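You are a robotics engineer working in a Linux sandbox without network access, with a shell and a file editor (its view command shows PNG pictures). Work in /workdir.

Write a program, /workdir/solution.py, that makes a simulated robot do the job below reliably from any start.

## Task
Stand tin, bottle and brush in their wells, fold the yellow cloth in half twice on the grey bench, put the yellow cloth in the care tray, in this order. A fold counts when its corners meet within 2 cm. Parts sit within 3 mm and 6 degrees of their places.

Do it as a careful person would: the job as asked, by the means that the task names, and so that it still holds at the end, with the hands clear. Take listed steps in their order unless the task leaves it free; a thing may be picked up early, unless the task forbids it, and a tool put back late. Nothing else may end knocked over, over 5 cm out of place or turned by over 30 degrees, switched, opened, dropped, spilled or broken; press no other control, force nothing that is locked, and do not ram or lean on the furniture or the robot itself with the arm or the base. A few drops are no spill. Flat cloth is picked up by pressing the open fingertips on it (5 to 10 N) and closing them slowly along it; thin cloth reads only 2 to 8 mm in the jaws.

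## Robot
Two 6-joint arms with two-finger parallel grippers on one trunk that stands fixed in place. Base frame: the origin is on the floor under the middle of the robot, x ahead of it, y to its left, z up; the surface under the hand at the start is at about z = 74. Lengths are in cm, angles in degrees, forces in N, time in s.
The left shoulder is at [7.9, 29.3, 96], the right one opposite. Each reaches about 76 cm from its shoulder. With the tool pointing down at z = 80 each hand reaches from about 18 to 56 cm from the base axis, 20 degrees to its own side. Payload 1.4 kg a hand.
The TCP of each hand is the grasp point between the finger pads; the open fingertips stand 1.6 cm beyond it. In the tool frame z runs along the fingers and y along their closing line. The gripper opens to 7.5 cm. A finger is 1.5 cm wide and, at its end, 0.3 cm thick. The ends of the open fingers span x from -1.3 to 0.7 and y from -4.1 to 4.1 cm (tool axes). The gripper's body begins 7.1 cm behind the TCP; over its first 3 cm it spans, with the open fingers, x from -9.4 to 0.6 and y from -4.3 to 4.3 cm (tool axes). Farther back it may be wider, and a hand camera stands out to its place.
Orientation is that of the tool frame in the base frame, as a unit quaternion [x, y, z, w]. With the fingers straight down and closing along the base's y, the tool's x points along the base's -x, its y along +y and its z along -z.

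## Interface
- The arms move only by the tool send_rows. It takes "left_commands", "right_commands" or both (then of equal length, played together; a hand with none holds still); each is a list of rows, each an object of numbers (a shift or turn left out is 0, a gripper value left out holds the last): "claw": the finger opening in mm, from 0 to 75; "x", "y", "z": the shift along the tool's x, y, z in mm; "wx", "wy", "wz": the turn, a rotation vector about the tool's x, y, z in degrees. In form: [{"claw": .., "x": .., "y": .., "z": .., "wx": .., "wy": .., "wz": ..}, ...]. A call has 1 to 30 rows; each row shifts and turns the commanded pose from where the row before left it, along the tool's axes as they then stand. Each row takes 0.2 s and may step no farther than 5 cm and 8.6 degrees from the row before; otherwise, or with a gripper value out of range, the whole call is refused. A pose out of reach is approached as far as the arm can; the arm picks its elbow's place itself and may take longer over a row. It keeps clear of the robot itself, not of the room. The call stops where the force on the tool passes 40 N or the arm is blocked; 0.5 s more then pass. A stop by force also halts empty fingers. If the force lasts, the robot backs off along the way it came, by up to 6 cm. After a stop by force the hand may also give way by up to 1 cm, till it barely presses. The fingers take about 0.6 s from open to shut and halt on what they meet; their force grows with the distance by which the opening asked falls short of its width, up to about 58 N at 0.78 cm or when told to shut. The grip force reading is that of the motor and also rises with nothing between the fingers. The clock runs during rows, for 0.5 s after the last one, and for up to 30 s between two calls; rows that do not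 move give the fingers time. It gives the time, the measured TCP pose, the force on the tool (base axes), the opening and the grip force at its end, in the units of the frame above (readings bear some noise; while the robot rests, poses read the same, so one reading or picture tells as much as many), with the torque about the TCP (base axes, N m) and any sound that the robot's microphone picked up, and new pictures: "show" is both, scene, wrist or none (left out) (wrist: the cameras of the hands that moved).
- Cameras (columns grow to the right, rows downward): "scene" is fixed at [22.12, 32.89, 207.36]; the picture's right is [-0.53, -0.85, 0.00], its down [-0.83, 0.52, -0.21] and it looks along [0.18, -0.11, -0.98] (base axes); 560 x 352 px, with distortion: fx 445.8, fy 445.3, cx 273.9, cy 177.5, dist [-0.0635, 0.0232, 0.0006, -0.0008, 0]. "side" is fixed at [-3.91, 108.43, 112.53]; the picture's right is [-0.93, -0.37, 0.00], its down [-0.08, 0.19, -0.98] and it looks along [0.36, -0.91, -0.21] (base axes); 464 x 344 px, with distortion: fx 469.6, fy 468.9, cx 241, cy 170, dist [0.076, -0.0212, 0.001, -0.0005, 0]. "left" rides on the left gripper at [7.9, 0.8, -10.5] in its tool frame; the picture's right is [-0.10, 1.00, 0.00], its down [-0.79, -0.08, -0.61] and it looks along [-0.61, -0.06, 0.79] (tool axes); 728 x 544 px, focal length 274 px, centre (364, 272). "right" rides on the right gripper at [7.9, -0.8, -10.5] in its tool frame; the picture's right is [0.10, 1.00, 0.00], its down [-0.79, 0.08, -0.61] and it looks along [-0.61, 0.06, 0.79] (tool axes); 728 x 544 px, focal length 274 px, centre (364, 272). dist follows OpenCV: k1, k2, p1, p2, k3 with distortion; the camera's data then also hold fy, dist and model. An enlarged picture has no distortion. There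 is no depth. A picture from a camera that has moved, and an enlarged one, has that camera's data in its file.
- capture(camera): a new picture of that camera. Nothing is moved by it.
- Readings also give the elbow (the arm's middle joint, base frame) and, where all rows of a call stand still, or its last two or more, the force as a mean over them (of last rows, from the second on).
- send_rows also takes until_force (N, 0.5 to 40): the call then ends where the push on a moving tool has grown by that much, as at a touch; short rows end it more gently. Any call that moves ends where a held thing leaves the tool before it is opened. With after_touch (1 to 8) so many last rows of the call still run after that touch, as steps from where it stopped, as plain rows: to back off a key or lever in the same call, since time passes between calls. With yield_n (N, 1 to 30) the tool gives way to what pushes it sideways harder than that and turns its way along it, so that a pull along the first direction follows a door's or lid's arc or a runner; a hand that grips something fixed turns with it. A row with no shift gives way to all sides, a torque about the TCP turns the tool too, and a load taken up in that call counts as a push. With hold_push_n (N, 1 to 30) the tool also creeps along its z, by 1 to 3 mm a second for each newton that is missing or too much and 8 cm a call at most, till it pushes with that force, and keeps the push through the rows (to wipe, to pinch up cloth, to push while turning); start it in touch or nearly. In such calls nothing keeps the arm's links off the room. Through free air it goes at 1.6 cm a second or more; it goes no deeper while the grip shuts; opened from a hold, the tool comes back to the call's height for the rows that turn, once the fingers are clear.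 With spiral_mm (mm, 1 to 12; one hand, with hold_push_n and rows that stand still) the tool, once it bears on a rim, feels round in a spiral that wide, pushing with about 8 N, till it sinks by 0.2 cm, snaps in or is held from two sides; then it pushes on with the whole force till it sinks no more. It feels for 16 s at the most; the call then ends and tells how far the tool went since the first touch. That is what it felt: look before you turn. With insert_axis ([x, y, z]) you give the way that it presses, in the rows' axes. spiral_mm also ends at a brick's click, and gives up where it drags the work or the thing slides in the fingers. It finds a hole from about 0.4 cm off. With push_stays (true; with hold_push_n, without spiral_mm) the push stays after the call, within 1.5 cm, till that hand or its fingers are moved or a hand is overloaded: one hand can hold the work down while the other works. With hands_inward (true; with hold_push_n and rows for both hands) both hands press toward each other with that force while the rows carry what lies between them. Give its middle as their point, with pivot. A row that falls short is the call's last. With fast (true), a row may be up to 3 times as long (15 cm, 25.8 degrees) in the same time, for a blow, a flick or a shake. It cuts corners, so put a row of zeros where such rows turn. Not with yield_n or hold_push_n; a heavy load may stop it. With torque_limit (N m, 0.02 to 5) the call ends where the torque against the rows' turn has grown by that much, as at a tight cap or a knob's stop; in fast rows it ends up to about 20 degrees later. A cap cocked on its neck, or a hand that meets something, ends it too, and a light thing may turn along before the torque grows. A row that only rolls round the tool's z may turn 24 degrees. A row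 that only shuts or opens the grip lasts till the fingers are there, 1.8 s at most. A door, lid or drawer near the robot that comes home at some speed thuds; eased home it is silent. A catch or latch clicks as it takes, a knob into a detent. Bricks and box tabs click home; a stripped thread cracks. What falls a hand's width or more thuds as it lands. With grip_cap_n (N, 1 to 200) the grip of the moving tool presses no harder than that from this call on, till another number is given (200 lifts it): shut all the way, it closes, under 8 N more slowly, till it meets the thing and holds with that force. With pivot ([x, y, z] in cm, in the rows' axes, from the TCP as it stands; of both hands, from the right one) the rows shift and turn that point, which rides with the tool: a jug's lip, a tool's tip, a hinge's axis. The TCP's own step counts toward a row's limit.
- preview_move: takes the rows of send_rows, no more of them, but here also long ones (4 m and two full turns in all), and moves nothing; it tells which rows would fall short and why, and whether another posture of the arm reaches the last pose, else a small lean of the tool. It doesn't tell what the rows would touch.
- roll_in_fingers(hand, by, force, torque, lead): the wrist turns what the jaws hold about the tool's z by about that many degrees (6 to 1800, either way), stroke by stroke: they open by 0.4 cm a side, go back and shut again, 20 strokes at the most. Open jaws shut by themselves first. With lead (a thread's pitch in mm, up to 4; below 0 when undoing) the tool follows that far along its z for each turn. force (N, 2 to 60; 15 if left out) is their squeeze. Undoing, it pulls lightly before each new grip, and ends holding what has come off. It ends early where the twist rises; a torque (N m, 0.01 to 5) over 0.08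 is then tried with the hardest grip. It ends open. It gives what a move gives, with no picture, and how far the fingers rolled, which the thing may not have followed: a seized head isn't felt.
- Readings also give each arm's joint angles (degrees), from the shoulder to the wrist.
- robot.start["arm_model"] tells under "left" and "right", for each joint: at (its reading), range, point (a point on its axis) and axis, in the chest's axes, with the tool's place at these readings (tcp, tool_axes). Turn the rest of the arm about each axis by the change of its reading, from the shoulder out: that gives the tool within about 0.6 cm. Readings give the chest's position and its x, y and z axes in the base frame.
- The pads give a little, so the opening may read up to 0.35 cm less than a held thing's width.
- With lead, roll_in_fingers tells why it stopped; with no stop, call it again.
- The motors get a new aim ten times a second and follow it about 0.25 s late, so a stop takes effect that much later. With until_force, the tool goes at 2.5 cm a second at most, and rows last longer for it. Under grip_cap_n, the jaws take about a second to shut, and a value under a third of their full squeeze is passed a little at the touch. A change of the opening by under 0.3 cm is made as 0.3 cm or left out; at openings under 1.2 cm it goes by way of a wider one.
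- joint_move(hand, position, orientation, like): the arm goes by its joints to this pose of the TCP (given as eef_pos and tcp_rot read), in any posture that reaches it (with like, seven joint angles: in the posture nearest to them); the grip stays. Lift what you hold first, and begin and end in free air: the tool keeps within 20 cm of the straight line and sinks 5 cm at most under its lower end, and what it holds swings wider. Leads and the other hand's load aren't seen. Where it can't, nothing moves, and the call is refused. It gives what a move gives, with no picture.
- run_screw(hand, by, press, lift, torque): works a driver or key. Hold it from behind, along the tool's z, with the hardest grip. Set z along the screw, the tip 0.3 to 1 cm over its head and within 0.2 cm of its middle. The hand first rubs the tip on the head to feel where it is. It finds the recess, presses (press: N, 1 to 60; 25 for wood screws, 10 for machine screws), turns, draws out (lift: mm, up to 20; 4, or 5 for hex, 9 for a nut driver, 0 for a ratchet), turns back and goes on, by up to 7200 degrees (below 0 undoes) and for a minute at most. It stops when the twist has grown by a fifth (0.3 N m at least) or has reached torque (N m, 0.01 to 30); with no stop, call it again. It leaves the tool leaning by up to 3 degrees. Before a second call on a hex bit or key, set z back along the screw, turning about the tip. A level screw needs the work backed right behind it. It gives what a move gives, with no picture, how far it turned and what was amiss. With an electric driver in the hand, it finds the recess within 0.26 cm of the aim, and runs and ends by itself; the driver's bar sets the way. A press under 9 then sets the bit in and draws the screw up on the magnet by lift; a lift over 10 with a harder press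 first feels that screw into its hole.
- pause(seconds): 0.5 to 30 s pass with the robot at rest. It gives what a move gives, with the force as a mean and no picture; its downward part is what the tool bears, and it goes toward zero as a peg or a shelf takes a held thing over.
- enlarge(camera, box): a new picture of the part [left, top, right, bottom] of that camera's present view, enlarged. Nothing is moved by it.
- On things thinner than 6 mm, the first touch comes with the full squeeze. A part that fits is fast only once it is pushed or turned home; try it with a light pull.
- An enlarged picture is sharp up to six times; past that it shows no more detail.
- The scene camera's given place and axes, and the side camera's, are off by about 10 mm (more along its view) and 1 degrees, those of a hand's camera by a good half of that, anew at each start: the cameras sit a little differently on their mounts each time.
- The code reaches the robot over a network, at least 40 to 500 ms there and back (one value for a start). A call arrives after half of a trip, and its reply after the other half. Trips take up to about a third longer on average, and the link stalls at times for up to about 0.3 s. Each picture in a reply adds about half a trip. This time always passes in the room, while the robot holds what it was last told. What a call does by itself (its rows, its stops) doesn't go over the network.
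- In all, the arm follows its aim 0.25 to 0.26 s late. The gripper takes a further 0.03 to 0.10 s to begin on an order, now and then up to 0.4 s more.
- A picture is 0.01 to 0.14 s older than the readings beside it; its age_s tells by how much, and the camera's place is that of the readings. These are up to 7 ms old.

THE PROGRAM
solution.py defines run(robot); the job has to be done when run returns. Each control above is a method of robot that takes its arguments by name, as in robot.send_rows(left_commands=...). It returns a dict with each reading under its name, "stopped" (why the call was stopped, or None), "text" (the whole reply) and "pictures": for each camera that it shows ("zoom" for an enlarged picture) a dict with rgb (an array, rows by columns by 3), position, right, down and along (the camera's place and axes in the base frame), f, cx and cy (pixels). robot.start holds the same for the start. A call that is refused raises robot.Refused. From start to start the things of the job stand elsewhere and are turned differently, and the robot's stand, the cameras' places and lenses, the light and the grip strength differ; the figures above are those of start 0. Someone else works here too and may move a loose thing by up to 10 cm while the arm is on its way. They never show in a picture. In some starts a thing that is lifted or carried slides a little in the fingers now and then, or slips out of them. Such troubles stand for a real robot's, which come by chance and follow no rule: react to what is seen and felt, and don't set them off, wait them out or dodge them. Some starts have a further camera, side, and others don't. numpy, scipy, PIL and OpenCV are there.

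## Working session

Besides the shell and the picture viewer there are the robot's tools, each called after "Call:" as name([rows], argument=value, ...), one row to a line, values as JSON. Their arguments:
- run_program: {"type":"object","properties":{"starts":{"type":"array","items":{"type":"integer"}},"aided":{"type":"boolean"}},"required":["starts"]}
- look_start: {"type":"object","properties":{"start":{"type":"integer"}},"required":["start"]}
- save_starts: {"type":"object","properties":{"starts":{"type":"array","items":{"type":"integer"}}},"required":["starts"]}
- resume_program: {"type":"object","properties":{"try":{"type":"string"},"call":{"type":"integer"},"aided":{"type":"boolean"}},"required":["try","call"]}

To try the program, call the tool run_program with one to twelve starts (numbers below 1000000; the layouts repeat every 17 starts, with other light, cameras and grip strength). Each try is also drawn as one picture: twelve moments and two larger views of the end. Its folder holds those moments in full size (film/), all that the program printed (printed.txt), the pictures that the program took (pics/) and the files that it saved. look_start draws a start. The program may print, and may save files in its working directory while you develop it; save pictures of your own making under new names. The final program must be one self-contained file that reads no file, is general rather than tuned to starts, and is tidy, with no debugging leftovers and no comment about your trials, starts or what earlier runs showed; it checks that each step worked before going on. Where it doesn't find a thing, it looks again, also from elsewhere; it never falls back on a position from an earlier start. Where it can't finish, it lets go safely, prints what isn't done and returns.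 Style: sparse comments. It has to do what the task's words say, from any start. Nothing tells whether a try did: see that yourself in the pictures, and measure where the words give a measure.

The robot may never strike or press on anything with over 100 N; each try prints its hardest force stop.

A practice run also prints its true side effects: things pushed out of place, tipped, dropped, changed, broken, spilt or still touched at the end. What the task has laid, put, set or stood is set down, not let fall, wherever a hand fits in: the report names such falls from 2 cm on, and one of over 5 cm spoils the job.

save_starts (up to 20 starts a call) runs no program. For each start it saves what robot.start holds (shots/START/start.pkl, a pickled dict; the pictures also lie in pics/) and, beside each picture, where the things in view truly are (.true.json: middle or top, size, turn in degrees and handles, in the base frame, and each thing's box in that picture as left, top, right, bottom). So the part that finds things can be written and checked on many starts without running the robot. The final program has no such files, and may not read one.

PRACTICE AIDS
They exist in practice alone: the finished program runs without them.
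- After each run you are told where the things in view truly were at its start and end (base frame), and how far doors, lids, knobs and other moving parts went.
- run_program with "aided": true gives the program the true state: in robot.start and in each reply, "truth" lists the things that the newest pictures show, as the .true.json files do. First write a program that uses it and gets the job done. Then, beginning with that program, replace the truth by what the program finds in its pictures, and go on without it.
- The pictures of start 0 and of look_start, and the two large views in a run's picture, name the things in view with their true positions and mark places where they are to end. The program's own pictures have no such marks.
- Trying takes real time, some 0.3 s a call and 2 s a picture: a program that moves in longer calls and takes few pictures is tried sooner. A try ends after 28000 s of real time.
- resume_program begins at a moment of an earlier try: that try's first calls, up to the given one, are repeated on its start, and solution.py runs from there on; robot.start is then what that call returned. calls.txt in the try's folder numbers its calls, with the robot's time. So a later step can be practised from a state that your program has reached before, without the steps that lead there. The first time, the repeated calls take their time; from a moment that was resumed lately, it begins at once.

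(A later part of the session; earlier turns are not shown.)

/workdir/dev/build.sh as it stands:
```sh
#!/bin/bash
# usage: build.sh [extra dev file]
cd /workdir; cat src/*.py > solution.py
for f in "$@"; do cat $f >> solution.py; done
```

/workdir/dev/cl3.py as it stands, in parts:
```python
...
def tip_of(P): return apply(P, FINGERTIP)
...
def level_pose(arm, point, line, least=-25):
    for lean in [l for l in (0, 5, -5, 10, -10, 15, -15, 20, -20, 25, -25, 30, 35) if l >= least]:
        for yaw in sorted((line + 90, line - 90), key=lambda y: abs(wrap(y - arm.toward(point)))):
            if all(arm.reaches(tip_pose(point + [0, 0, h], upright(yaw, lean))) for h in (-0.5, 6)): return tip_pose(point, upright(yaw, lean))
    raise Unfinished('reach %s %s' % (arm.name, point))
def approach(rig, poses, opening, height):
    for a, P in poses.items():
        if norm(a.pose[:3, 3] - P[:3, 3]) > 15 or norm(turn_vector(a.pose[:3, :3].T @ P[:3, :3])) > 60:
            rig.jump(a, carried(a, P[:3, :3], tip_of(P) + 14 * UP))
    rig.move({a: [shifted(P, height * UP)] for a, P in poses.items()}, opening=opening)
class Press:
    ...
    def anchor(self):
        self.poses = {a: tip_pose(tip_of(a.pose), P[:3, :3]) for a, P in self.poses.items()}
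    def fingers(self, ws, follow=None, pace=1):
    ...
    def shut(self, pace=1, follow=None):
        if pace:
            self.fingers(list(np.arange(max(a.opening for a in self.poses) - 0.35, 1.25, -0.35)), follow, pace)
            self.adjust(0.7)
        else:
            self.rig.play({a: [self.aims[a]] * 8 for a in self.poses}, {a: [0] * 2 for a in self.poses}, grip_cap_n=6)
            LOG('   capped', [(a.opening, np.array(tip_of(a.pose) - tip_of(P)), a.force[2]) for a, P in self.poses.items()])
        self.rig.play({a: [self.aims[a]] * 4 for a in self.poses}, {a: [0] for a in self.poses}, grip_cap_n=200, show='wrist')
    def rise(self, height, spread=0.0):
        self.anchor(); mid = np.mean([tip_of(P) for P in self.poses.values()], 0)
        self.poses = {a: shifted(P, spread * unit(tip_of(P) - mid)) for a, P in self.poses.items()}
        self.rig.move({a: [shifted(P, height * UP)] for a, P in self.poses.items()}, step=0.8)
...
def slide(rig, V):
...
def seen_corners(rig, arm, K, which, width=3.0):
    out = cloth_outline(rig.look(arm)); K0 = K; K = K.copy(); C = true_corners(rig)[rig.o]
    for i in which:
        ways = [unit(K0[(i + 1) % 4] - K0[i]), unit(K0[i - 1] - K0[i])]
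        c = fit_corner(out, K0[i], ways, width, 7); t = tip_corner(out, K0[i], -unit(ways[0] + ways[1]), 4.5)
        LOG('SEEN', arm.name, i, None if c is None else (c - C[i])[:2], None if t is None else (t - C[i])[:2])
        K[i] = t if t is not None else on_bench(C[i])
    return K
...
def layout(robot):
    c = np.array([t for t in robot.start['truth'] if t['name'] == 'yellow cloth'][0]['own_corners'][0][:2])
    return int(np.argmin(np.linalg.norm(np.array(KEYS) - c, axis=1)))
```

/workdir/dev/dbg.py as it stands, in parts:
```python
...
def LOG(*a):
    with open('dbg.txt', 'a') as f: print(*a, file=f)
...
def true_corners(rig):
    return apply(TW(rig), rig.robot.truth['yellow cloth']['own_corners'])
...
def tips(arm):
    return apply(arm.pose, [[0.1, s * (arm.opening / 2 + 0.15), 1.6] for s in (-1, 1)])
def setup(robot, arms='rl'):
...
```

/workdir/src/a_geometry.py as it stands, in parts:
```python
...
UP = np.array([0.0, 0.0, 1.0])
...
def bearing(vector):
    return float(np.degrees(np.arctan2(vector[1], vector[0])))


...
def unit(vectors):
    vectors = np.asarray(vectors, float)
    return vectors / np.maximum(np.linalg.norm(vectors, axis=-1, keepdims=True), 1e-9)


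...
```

View /workdir/t.png

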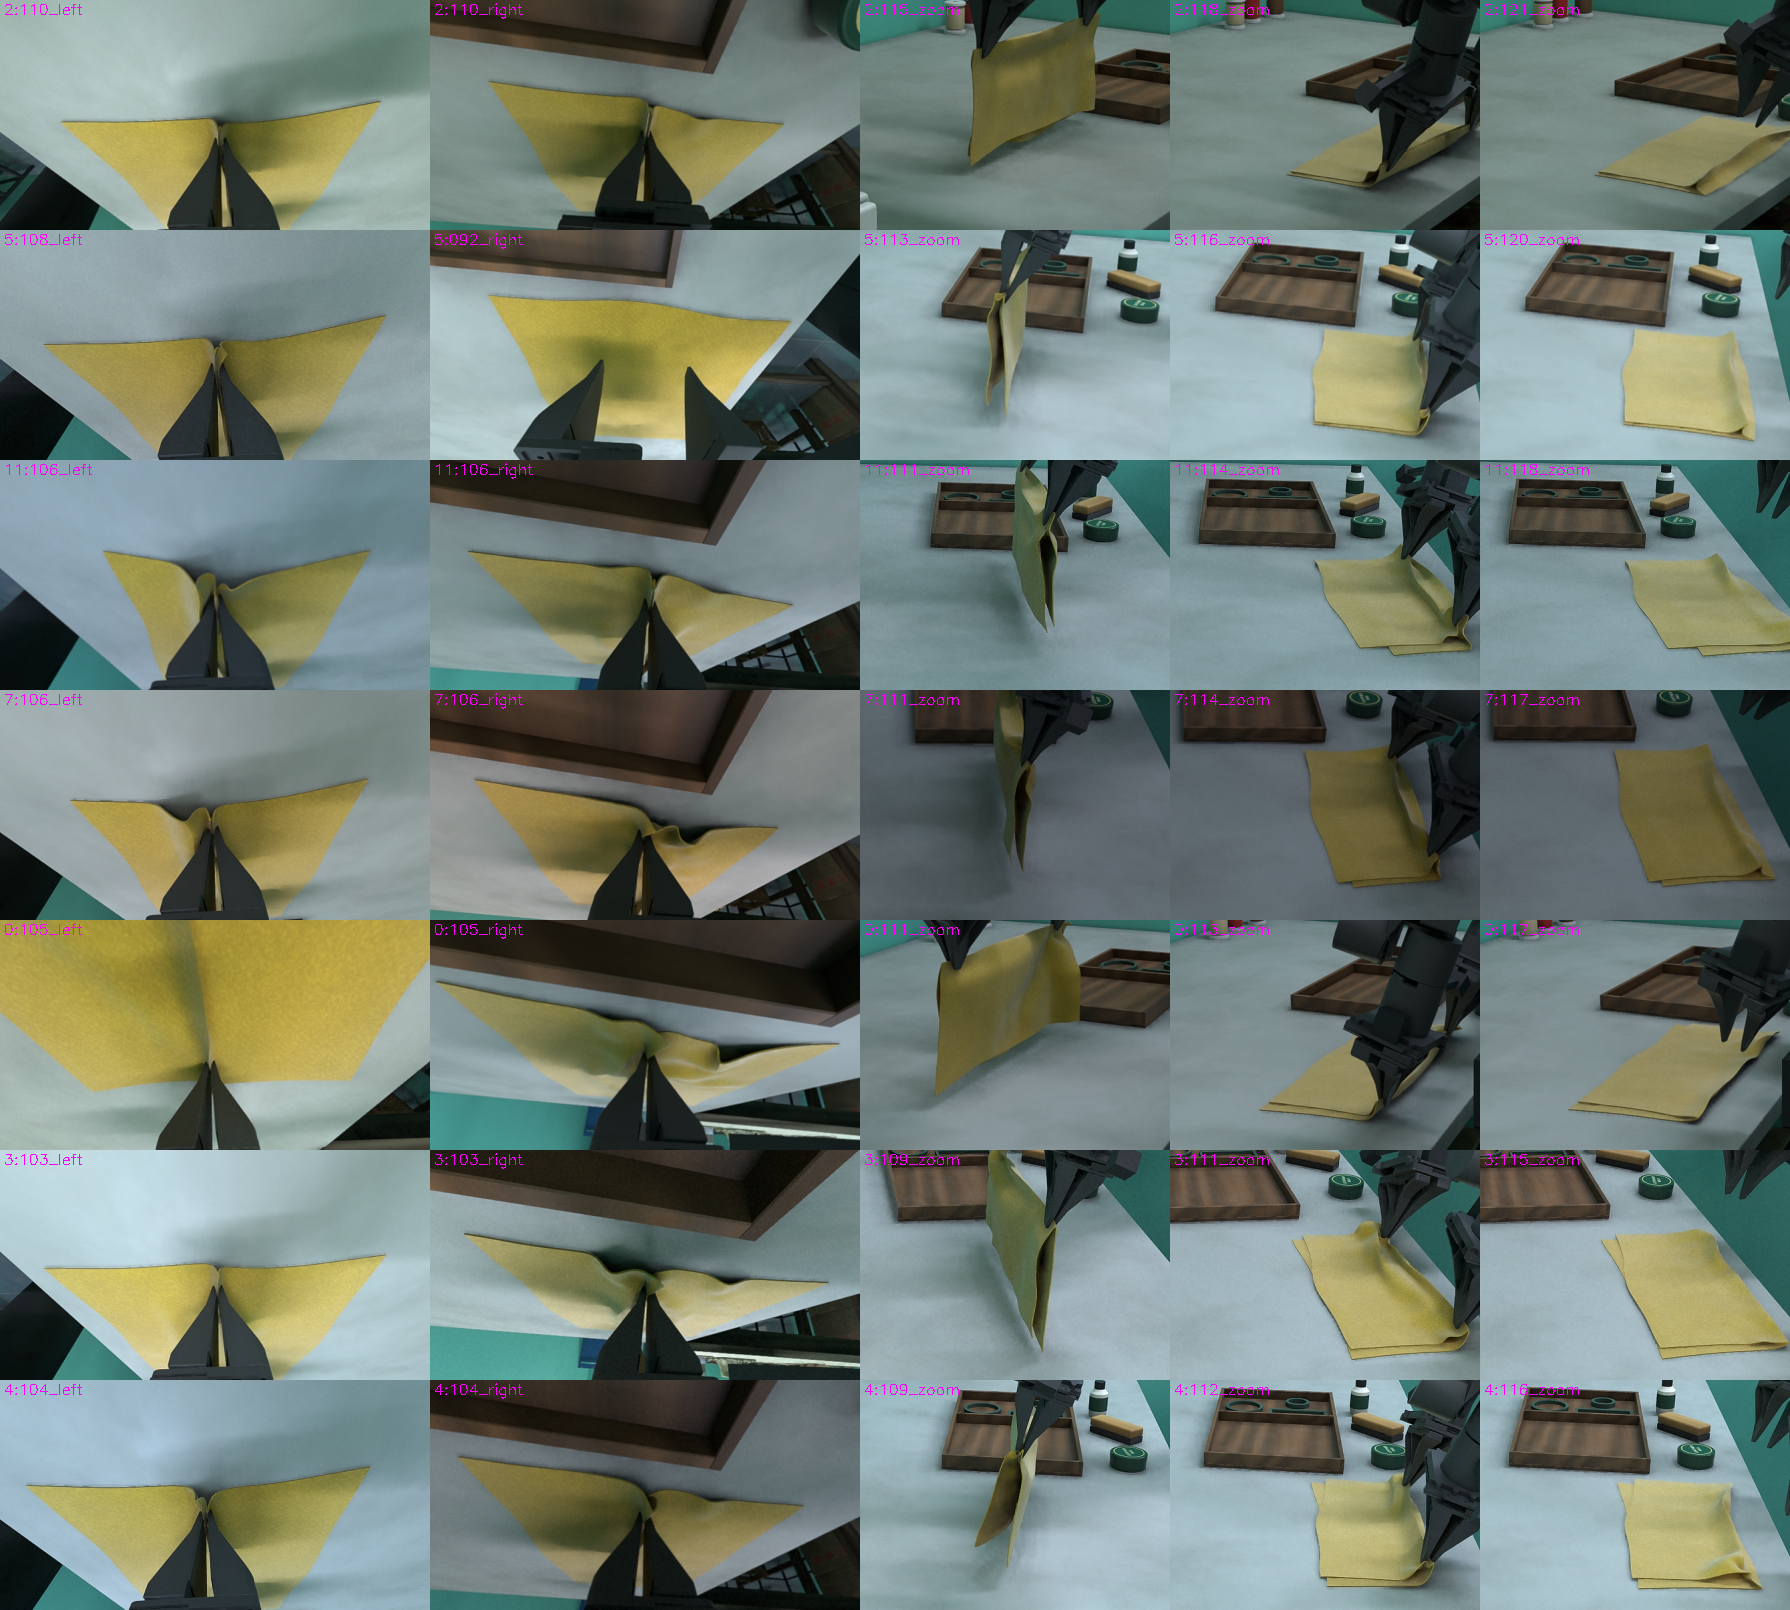

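```bash
cd /workdir && python - <<'E'
import glob,cv2,numpy as np
rows=[]
for ss in ((2,5,9),(11,7,4)):
  for i in (8,9,10,11):
    if i==9: continue
    r=[]
    for s in ss:
      for cam in ('left','right'):
        f=sorted(glob.glob(f'runs/015_start{s}/pics/*_{cam}.png')); k=[j for j,g in enumerate(f) if int(g.split('/')[-1][:3])>80 ]
        f=f[k[0]+i-7+(0 if s!=9 else 0)]; im=cv2.imread(f)[150:310,284:444]
        im=cv2.resize(im,(310,310),interpolation=cv2.INTER_CUBIC); im=np.clip(im*(170/np.percentile(im,90)),0,255).astype(np.uint8); cv2.putText(im,f'{s}:'+f.split('/')[-1][:-4],(3,14),0,0.5,(255,0,255),1); r.append(im)
    if i!=11: rows.append(np.hstack(r))
cv2.imwrite('t.png',np.vstack(rows))
E
```

```text
(no output)
```

View /workdir/t.png

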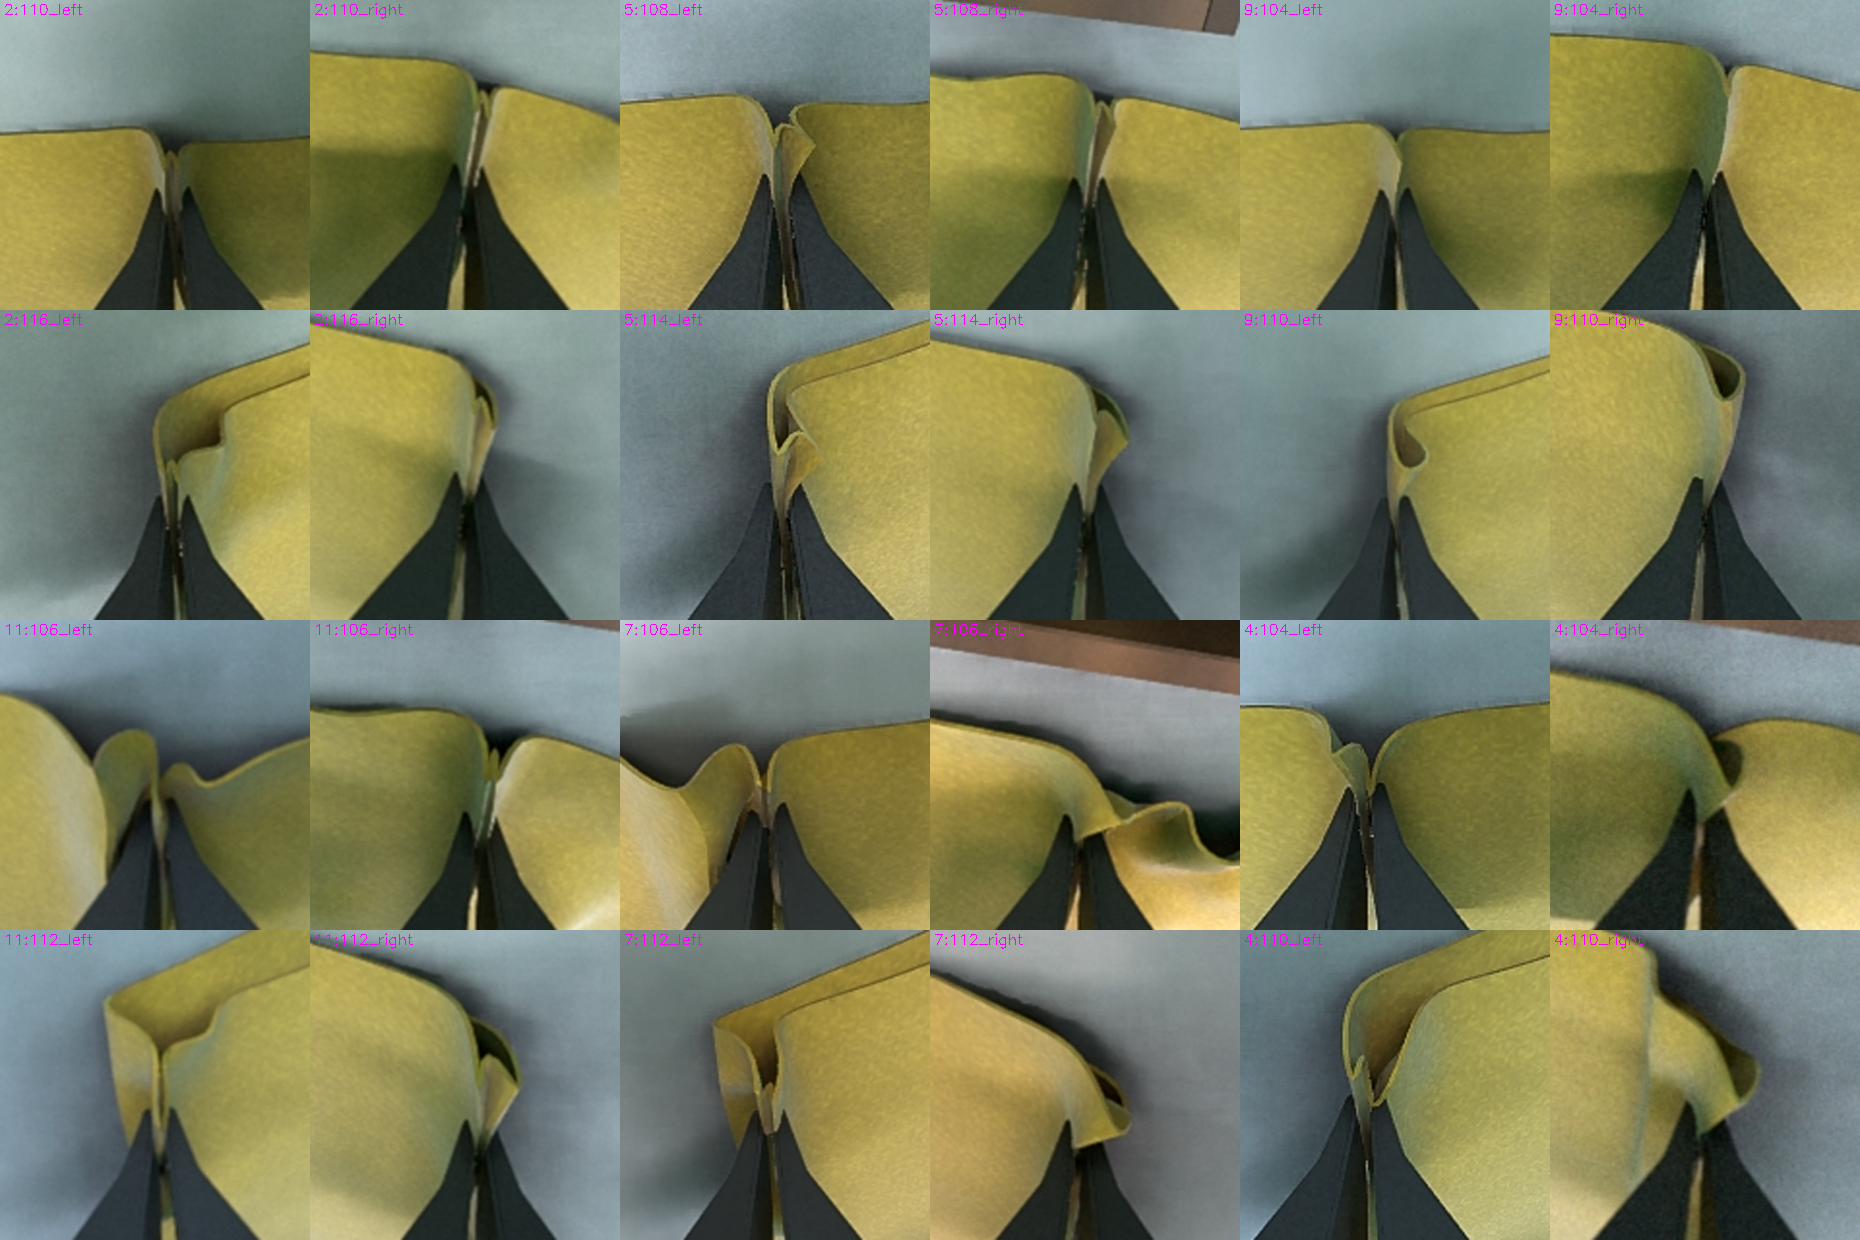

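```bash
cd /workdir && cat >> dev/dbg.py <<'E'
def guarded(f):
    def run(robot):
        import traceback
        try: f(robot)
        except Unfinished as why: LOG('UNFINISHED', why)
        except Exception: LOG('UNFINISHED crash', traceback.format_exc())
    return run
E
cat > dev/x9.py <<'E'
@guarded
def run(robot):
    k = layout(robot); rig = setup(robot); L, R = rig.left, rig.right; rng = np.random.default_rng(k)
    K = slide(rig, {}); rec = []
    for cyc in range(7):
        W = (3.3, 3.8, 4.3)[(cyc + k) % 3]; force = (5, 9)[rng.integers(2)]; pace = (0, 3)[rng.integers(2)]; inset = (2.2, 3.2, 4.2)[rng.integers(3)]
        off = {a: rng.uniform(-0.6, 0.6) for a in (L, R)}
        def plan(K):
            mids = {L: (K[0] + K[3]) / 2, R: (K[1] + K[2]) / 2}; e = unit(mids[R] - mids[L])
            return {a: level_pose(a, mids[a] + a.side * inset * e + off[a] * np.cross(UP, e) + 0.1 * UP, bearing(e) + 90, 15 if inset > 4 else 10) for a in (L, R)}, e
        approach(rig, plan(K)[0], W, 6)
        K = seen_corners(rig, L, K, (0, 3)); K = seen_corners(rig, R, K, (1, 2))
        poses, e = plan(K); inw = np.cross(UP, e); C0 = true_corners(rig)[rig.o]
        p = Press(rig, poses, force); t0 = {a: tips(a) for a in (L, R)}; f0 = [(a.force, a.torque) for a in (L, R)]; w0 = [L.opening, R.opening]
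        p.anchor(); p.shut(pace); C1 = true_corners(rig)[rig.o]; t1 = {a: tip_of(a.pose) for a in (L, R)}; w1 = [L.opening, R.opening]
        rec.append(dict(W=W, force=force, pace=pace, inset=inset, off=[off[L], off[R]], K=K.copy(), C0=C0, C1=C1, t0=[t0[L], t0[R]], t1=[t1[L], t1[R]], w0=w0, w1=w1, f0=f0, lean=[np.degrees(np.arccos(-poses[a][2, 2])) for a in (L, R)], inw=inw))
        p.fingers(list(np.arange(1.2, W + 0.8, 0.4)), None, 2); p.rise(3)
        _pk.dump(rec, open('rec.pkl', 'wb'))
E
dev/build.sh dev/dbg.py dev/cl3.py dev/x9.py
```

```text
(no output)
```

Call:
run_program(starts=[0,1,2,3,6,7,9,12,13,14], aided=true)

```text
start 0: the program ran to its end; ended at 226 s after 164 calls; force stops 0; side effects: none; picture: runs/016_start0/film.png
truly, at the start (base frame, cm): green wax tin middle [28.4, 0.7, 75.2], turned -108.0 degrees; wooden polishing brush middle [29.3, -17.4, 75.4], turned 47.0 degrees; leather cream bottle middle [30.2, -25.4, 77.4], turned -87.0 degrees; yellow cloth middle [41.6, 27.6, 74.1], its own corners [[28.5, 45.5, 74.1], [23.9, 15.6, 74.1], [53.9, 10.4, 74.1], [58.4, 40.3, 74.1]], 100% lying open; grey bench top [63.8, 0.3, 74.0], turned -90.0 degrees; care tray top [47.5, -7.0, 74.6], turned -90.0 degrees; wooden care tray middle [47.5, -14.2, 75.2], turned -90.0 degrees
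truly, at the end (base frame, cm): green wax tin middle [28.4, 0.7, 75.2], turned -108.0 degrees; wooden polishing brush middle [29.3, -17.4, 75.4], turned 47.0 degrees; leather cream bottle middle [30.2, -25.4, 77.4], turned -87.0 degrees; yellow cloth middle [44.4, 23.5, 74.3], its own corners [[30.0, 38.9, 74.1], [32.9, 8.8, 74.1], [56.1, 8.0, 74.1], [57.0, 38.0, 74.1]], 87% lying open; grey bench top [63.8, 0.3, 74.0], turned -90.0 degrees; care tray top [47.5, -7.0, 74.6], turned -90.0 degrees; wooden care tray middle [47.5, -14.2, 75.2], turned -90.0 degrees

start 1: the program ran to its end; ended at 291 s after 184 calls; force stops 0; side effects: none; picture: runs/016_start1/film.png
truly, at the start (base frame, cm): green wax tin middle [38.7, -9.0, 75.2], turned -86.0 degrees; wooden polishing brush middle [40.3, -30.0, 75.4], turned 2.0 degrees; leather cream bottle middle [38.3, -39.3, 77.4], turned -66.0 degrees; yellow cloth middle [53.2, 15.3, 74.1], its own corners [[37.3, 30.7, 74.1], [37.8, 0.5, 74.1], [68.2, 0.4, 74.1], [67.6, 30.7, 74.1]], 100% lying open; grey bench top [73.7, -9.7, 74.0], turned -90.0 degrees; care tray top [57.5, -17.0, 74.6], turned -90.0 degrees; wooden care tray middle [57.5, -24.2, 75.2], turned -90.0 degrees
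truly, at the end (base frame, cm): green wax tin middle [38.7, -9.0, 75.2], turned -86.0 degrees; wooden polishing brush middle [40.3, -30.0, 75.4], turned 2.0 degrees; leather cream bottle middle [38.3, -39.3, 77.4], turned -66.0 degrees; yellow cloth middle [49.8, 12.8, 74.2], its own corners [[36.2, 28.9, 74.1], [36.5, -1.3, 74.1], [61.8, -3.2, 74.1], [63.9, 27.0, 74.1]], 92% lying open; grey bench top [73.7, -9.7, 74.0], turned -90.0 degrees; care tray top [57.5, -17.0, 74.6], turned -90.0 degrees; wooden care tray middle [57.5, -24.2, 75.2], turned -90.0 degrees; rolled leather strap middle [55.0, 20.3, 48.1], turned -90.0 degrees; grey stiffener panel middle [62.2, 17.3, 38.2], turned -90.0 degrees

start 2: the program ran to its end; ended at 342 s after 196 calls; force stops 0; side effects: none; picture: runs/016_start2/film.png
truly, at the start (base frame, cm): green wax tin middle [35.9, -5.9, 75.2], turned -87.0 degrees; wooden polishing brush middle [34.9, -18.1, 75.4], turned 150.0 degrees; leather cream bottle middle [33.8, -34.1, 77.4], turned -108.0 degrees; yellow cloth middle [53.1, 21.5, 74.1], its own corners [[38.0, 37.8, 74.1], [36.9, 7.5, 74.1], [67.3, 5.8, 74.1], [68.4, 36.1, 74.1]], 100% lying open; grey bench top [68.7, -4.7, 74.0], turned -90.0 degrees; care tray top [52.5, -12.0, 74.6], turned -90.0 degrees; wooden care tray middle [52.5, -19.2, 75.2], turned -90.0 degrees
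truly, at the end (base frame, cm): green wax tin middle [35.9, -5.9, 75.2], turned -87.0 degrees; wooden polishing brush middle [34.9, -18.1, 75.4], turned 150.0 degrees; leather cream bottle middle [33.8, -34.1, 77.4], turned -108.0 degrees; yellow cloth middle [45.8, 18.0, 74.3], its own corners [[32.4, 34.0, 74.1], [32.7, 4.0, 74.1], [56.6, 1.8, 74.1], [59.4, 31.6, 74.1]], 88% lying open; grey bench top [68.7, -4.7, 74.0], turned -90.0 degrees; care tray top [52.5, -12.0, 74.6], turned -90.0 degrees; wooden care tray middle [52.5, -19.2, 75.2], turned -90.0 degrees; brown mailer front wall middle [48.5, -4.7, 47.1], turned to 0.0 degrees (shut 90.0, open 0.0); brown mailer right front ear middle [48.6, -15.6, 47.1], turned to -0.0 degrees (shut 90.0, open 0.0)
truly, parts that move: brown mailer right front ear turns from 90 (shut) to 0 (open) degrees: -0 at the start, -0 to -0 on the way, -0 at the end; brown mailer front wall turns from 90 (shut) to 0 (open) degrees: 0 at the start, 0 to 0 on the way, 0 at the end

start 3: the program ran to its end; ended at 225 s after 144 calls; force stops 0; side effects: none; picture: runs/016_start3/film.png
truly, at the start (base frame, cm): green wax tin middle [37.1, -15.5, 75.2], turned -101.0 degrees; wooden polishing brush middle [39.1, -28.6, 75.4], turned -126.0 degrees; leather cream bottle middle [42.6, -36.1, 77.4], turned -73.0 degrees; yellow cloth middle [54.0, 18.8, 74.1], its own corners [[37.0, 33.1, 74.1], [39.7, 2.9, 74.1], [70.0, 5.0, 74.1], [67.3, 35.2, 74.1]], 100% lying open; grey bench top [73.7, -9.7, 74.0], turned -90.0 degrees; care tray top [57.5, -17.0, 74.6], turned -90.0 degrees; wooden care tray middle [57.5, -24.2, 75.2], turned -90.0 degrees
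truly, at the end (base frame, cm): green wax tin middle [37.1, -15.5, 75.2], turned -101.0 degrees; wooden polishing brush middle [39.1, -28.6, 75.4], turned -126.0 degrees; leather cream bottle middle [42.6, -36.1, 77.4], turned -73.0 degrees; yellow cloth middle [49.0, 14.6, 74.2], its own corners [[32.9, 28.9, 74.1], [37.3, -1.0, 74.1], [62.4, 0.2, 74.1], [62.1, 30.2, 74.1]], 93% lying open; grey bench top [73.7, -9.7, 74.0], turned -90.0 degrees; care tray top [57.5, -17.0, 74.6], turned -90.0 degrees; wooden care tray middle [57.5, -24.2, 75.2], turned -90.0 degrees

start 6: the program ran to its end; ended at 312 s after 177 calls; force stops 0; side effects: none; picture: runs/016_start6/film.png
truly, at the start (base frame, cm): green wax tin middle [35.3, -5.2, 75.2], turned -113.0 degrees; wooden polishing brush middle [34.1, -18.5, 75.4], turned -114.0 degrees; leather cream bottle middle [36.0, -28.0, 77.4], turned -86.0 degrees; yellow cloth middle [53.0, 25.0, 74.1], its own corners [[33.6, 35.8, 74.1], [42.0, 6.7, 74.1], [71.3, 14.5, 74.1], [63.0, 43.6, 74.1]], 100% lying open; grey bench top [68.8, 0.3, 74.0], turned -90.0 degrees; care tray top [52.5, -7.0, 74.6], turned -90.0 degrees; wooden care tray middle [52.5, -14.2, 75.2], turned -90.0 degrees
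truly, at the end (base frame, cm): green wax tin middle [35.3, -5.2, 75.2], turned -113.0 degrees; wooden polishing brush middle [34.1, -18.5, 75.4], turned -114.0 degrees; leather cream bottle middle [36.0, -28.0, 77.4], turned -86.0 degrees; yellow cloth middle [44.6, 23.0, 74.3], its own corners [[30.9, 38.6, 74.1], [32.2, 8.4, 74.1], [57.5, 8.0, 74.1], [56.9, 38.0, 74.1]], 87% lying open; grey bench top [68.8, 0.3, 74.0], turned -90.0 degrees; care tray top [52.5, -7.0, 74.6], turned -90.0 degrees; wooden care tray middle [52.5, -14.2, 75.2], turned -90.0 degrees; rolled leather strap middle [50.0, 30.3, 48.1], turned -90.0 degrees; grey stiffener panel middle [57.2, 27.3, 38.2], turned -90.0 degrees

start 7: the program ran to its end; ended at 307 s after 200 calls; force stops 0; side effects: none; picture: runs/016_start7/film.png
truly, at the start (base frame, cm): green wax tin middle [39.6, -16.5, 75.2], turned -90.0 degrees; wooden polishing brush middle [39.1, -28.1, 75.4], turned 129.0 degrees; leather cream bottle middle [39.2, -36.9, 77.4], turned -101.0 degrees; yellow cloth middle [55.9, 14.1, 74.1], its own corners [[36.8, 25.4, 74.1], [44.4, -3.9, 74.1], [74.0, 3.2, 74.1], [66.4, 32.5, 74.1]], 100% lying open; grey bench top [73.7, -9.7, 74.0], turned -90.0 degrees; care tray top [57.5, -17.0, 74.6], turned -90.0 degrees
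truly, at the end (base frame, cm): green wax tin middle [39.6, -16.5, 75.2], turned -90.0 degrees; wooden polishing brush middle [39.1, -28.1, 75.4], turned 129.0 degrees; leather cream bottle middle [39.2, -36.9, 77.4], turned -101.0 degrees; yellow cloth middle [51.2, 12.2, 74.3], its own corners [[37.5, 27.7, 74.1], [38.2, -2.3, 74.1], [62.7, -3.4, 74.1], [64.3, 26.7, 74.1]], 87% lying open; grey bench top [73.7, -9.7, 74.0], turned -90.0 degrees; care tray top [57.5, -17.0, 74.6], turned -90.0 degrees; wooden care tray middle [57.5, -24.2, 75.2], turned -90.0 degrees; grey stiffener panel middle [62.2, 17.3, 38.2], turned -90.0 degrees

start 9: the program ran to its end; ended at 329 s after 183 calls; force stops 0; side effects: none; picture: runs/016_start9/film.png
truly, at the start (base frame, cm): green wax tin middle [27.8, -16.7, 75.2], turned -108.0 degrees; wooden polishing brush middle [30.3, -30.4, 75.4], turned 147.0 degrees; leather cream bottle middle [28.3, -40.7, 77.4], turned -88.0 degrees; yellow cloth middle [46.8, 11.5, 74.1], its own corners [[34.3, 29.8, 74.1], [28.7, 0.1, 74.1], [58.5, -6.1, 74.1], [64.0, 23.6, 74.1]], 100% lying open; grey bench top [63.7, -14.7, 74.0], turned -90.0 degrees; care tray top [47.5, -22.0, 74.6], turned -90.0 degrees; wooden care tray middle [47.5, -29.2, 75.2], turned -90.0 degrees
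truly, at the end (base frame, cm): green wax tin middle [27.8, -16.7, 75.2], turned -108.0 degrees; wooden polishing brush middle [30.3, -30.4, 75.4], turned 147.0 degrees; leather cream bottle middle [28.3, -40.7, 77.4], turned -88.0 degrees; yellow cloth middle [42.0, 13.6, 74.2], its own corners [[29.6, 30.7, 74.1], [27.2, 0.8, 74.1], [52.4, -3.4, 74.1], [57.0, 26.4, 74.1]], 91% lying open; grey bench top [63.7, -14.7, 74.0], turned -90.0 degrees; care tray top [47.5, -22.0, 74.6], turned -90.0 degrees; rolled leather strap middle [45.0, 15.3, 48.1], turned -90.0 degrees; wooden care tray middle [47.5, -29.2, 75.2], turned -90.0 degrees; grey stiffener panel middle [52.2, 12.3, 38.2], turned -90.0 degrees

start 12: the program ran to its end; ended at 321 s after 188 calls; force stops 0; side effects: none; picture: runs/016_start12/film.png
truly, at the start (base frame, cm): green wax tin middle [28.6, -11.1, 75.2], turned -91.0 degrees; wooden polishing brush middle [27.0, -20.4, 75.4], turned -164.0 degrees; leather cream bottle middle [27.4, -34.0, 77.4], turned -68.0 degrees; yellow cloth middle [40.5, 13.2, 74.1], its own corners [[24.7, 28.8, 74.1], [25.0, -1.5, 74.1], [55.3, -1.8, 74.1], [55.1, 28.5, 74.1]], 100% lying open; grey bench top [63.7, -9.7, 74.0], turned -90.0 degrees; care tray top [47.5, -17.0, 74.6], turned -90.0 degrees; wooden care tray middle [47.5, -24.2, 75.2], turned -90.0 degrees
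truly, at the end (base frame, cm): green wax tin middle [28.6, -11.1, 75.2], turned -91.0 degrees; wooden polishing brush middle [27.0, -20.4, 75.4], turned -164.0 degrees; leather cream bottle middle [27.4, -34.0, 77.4], turned -68.0 degrees; yellow cloth middle [42.8, 14.3, 74.2], its own corners [[32.9, 32.0, 74.1], [26.7, 2.4, 74.1], [54.7, -2.0, 74.1], [56.7, 28.0, 74.1]], 91% lying open; grey bench top [63.7, -9.7, 74.0], turned -90.0 degrees; care tray top [47.5, -17.0, 74.6], turned -90.0 degrees; wooden care tray middle [47.5, -24.2, 75.2], turned -90.0 degrees; rolled leather strap middle [45.0, 20.3, 48.1], turned -90.0 degrees; grey stiffener panel middle [52.2, 17.3, 38.2], turned -90.0 degrees; red lining panel middle [61.0, 17.3, 38.2], turned -90.0 degrees

start 13: the program ran to its end; ended at 330 s after 183 calls; force stops 0; side effects: none; picture: runs/016_start13/film.png
truly, at the start (base frame, cm): green wax tin middle [22.8, -9.5, 75.2], turned -77.0 degrees; wooden polishing brush middle [25.7, -21.7, 75.4], turned -22.0 degrees; leather cream bottle middle [27.9, -33.0, 77.4], turned -72.0 degrees; yellow cloth middle [41.5, 23.7, 74.1], its own corners [[33.1, 44.2, 74.1], [21.5, 16.2, 74.1], [49.3, 4.1, 74.1], [60.9, 31.9, 74.1]], 100% lying open; grey bench top [58.7, -4.7, 74.0], turned -90.0 degrees; care tray top [42.5, -12.0, 74.6], turned -90.0 degrees; wooden care tray middle [42.5, -19.2, 75.2], turned -90.0 degrees
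truly, at the end (base frame, cm): green wax tin middle [22.8, -9.5, 75.2], turned -77.0 degrees; wooden polishing brush middle [25.7, -21.7, 75.4], turned -22.0 degrees; leather cream bottle middle [27.9, -33.0, 77.4], turned -72.0 degrees; yellow cloth middle [42.7, 18.6, 74.2], its own corners [[31.2, 35.9, 74.1], [27.2, 6.4, 74.1], [51.6, 1.3, 74.1], [59.1, 30.5, 74.1]], 91% lying open; grey bench top [58.7, -4.7, 74.0], turned -90.0 degrees; care tray top [42.5, -12.0, 74.6], turned -90.0 degrees; wooden care tray middle [42.5, -19.2, 75.2], turned -90.0 degrees; rolled leather strap middle [40.0, 25.3, 48.1], turned -90.0 degrees; grey stiffener panel middle [47.2, 22.3, 38.2], turned -90.0 degrees; red lining panel middle [56.0, 22.3, 38.2], turned -90.0 degrees

start 14: the program ran to its end; ended at 340 s after 182 calls; force stops 0; side effects: none; picture: runs/016_start14/film.png
truly, at the start (base frame, cm): green wax tin middle [34.4, -5.9, 75.2], turned -117.0 degrees; wooden polishing brush middle [36.1, -17.8, 75.4], turned -19.0 degrees; leather cream bottle middle [37.7, -32.2, 77.4], turned -96.0 degrees; yellow cloth middle [48.2, 19.6, 74.1], its own corners [[31.8, 34.5, 74.1], [33.3, 4.3, 74.1], [63.7, 5.2, 74.1], [62.1, 35.5, 74.1]], 100% lying open; grey bench top [68.7, -4.7, 74.0], turned -90.0 degrees; care tray top [52.5, -12.0, 74.6], turned -90.0 degrees; wooden care tray middle [52.5, -19.2, 75.2], turned -90.0 degrees
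truly, at the end (base frame, cm): green wax tin middle [34.4, -5.9, 75.2], turned -117.0 degrees; wooden polishing brush middle [36.1, -17.8, 75.4], turned -19.0 degrees; leather cream bottle middle [37.7, -32.2, 77.4], turned -96.0 degrees; yellow cloth middle [45.4, 16.8, 74.2], its own corners [[30.0, 31.6, 74.1], [32.6, 1.6, 74.1], [57.5, 1.8, 74.1], [58.7, 31.8, 74.1]], 91% lying open; grey bench top [68.7, -4.7, 74.0], turned -90.0 degrees; care tray top [52.5, -12.0, 74.6], turned -90.0 degrees; wooden care tray middle [52.5, -19.2, 75.2], turned -90.0 degrees; grey stiffener panel middle [57.2, 22.3, 38.2], turned -90.0 degrees
```

```bash
cd /workdir && ls && ls dev src runs | head -120 && wc -l src/*.py dev/*.py
```

```text
dev
insp.py
m_left0.png
m_left1.png
m_right0.png
m_right1.png
m_scene0.png
m_scene1.png
pics
runs
shots
solution.py
src
start0
t.png
t2.png
dev:
IM.pkl
X.pkl
build.sh
cal.pkl
cal2.pkl
cl0.py
cl1.py
cl2.py
cl3.py
dbg.py
fit0.py
last.py
lib0.py
mont.py
obs0.pkl
pick.py
pnp0.py
sum.sh
t1.py
t10.py
t11.py
t12.py
t13.py
t14.py
t15.py
t16.py
t2.py
t3.py
t4.py
t5.py
t6.py
t7.py
t8.py
t9.py
x1.py
x2.py
x3.py
x4.py
x5.py
x6.py
x7.py
x8.py
x9.py

runs:
002_start0
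003_start0
004_start0
005_start0
006_start0
007_start0
007_start11
007_start13
007_start2
007_start6
007_start9
008_start0
008_start4
008_start9
009_start0
009_start9
010_start0
010_start12
010_start2
010_start4
011_start0
011_start1
011_start10
011_start11
011_start2
011_start3
011_start4
011_start5
011_start6
011_start7
011_start8
011_start9
012_start0
012_start1
012_start10
012_start11
012_start2
012_start3
012_start4
012_start5
012_start6
012_start7
012_start8
012_start9
013_start0
013_start1
013_start10
013_start11
013_start2
013_start3
013_start4
013_start5
013_start6
013_start7
013_start8
013_start9
014_start0
014_start9
015_start0
015_start1
015_start10
015_start11
015_start2
015_start3
015_start4
015_start5
015_start6
015_start7
015_start8
015_start9
016_start0
016_start1
016_start12
016_start13
    97 src/a_geometry.py
   161 src/b_pictures.py
    68 src/c_tray.py
   195 src/d_arm.py
   157 src/e_rig.py
    76 src/f_cloth.py
   111 dev/cl0.py
   139 dev/cl1.py
   101 dev/cl2.py
   173 dev/cl3.py
    55 dev/dbg.py
    83 dev/fit0.py
     4 dev/last.py
    84 dev/lib0.py
    13 dev/mont.py
    16 dev/pick.py
    21 dev/pnp0.py
     6 dev/t1.py
    20 dev/t10.py
    43 dev/t11.py
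    21 dev/t12.py
    13 dev/t13.py
    18 dev/t14.py
    10 dev/t15.py
    16 dev/t16.py
    12 dev/t2.py
    16 dev/t3.py
    21 dev/t4.py
    26 dev/t5.py
    33 dev/t6.py
    11 dev/t7.py
     8 dev/t8.py
    37 dev/t9.py
    21 dev/x1.py
    30 dev/x2.py
    62 dev/x3.py
    12 dev/x4.py
    14 dev/x5.py
    12 dev/x6.py
    20 dev/x7.py
    10 dev/x8.py
    18 dev/x9.py
  2064 total
```

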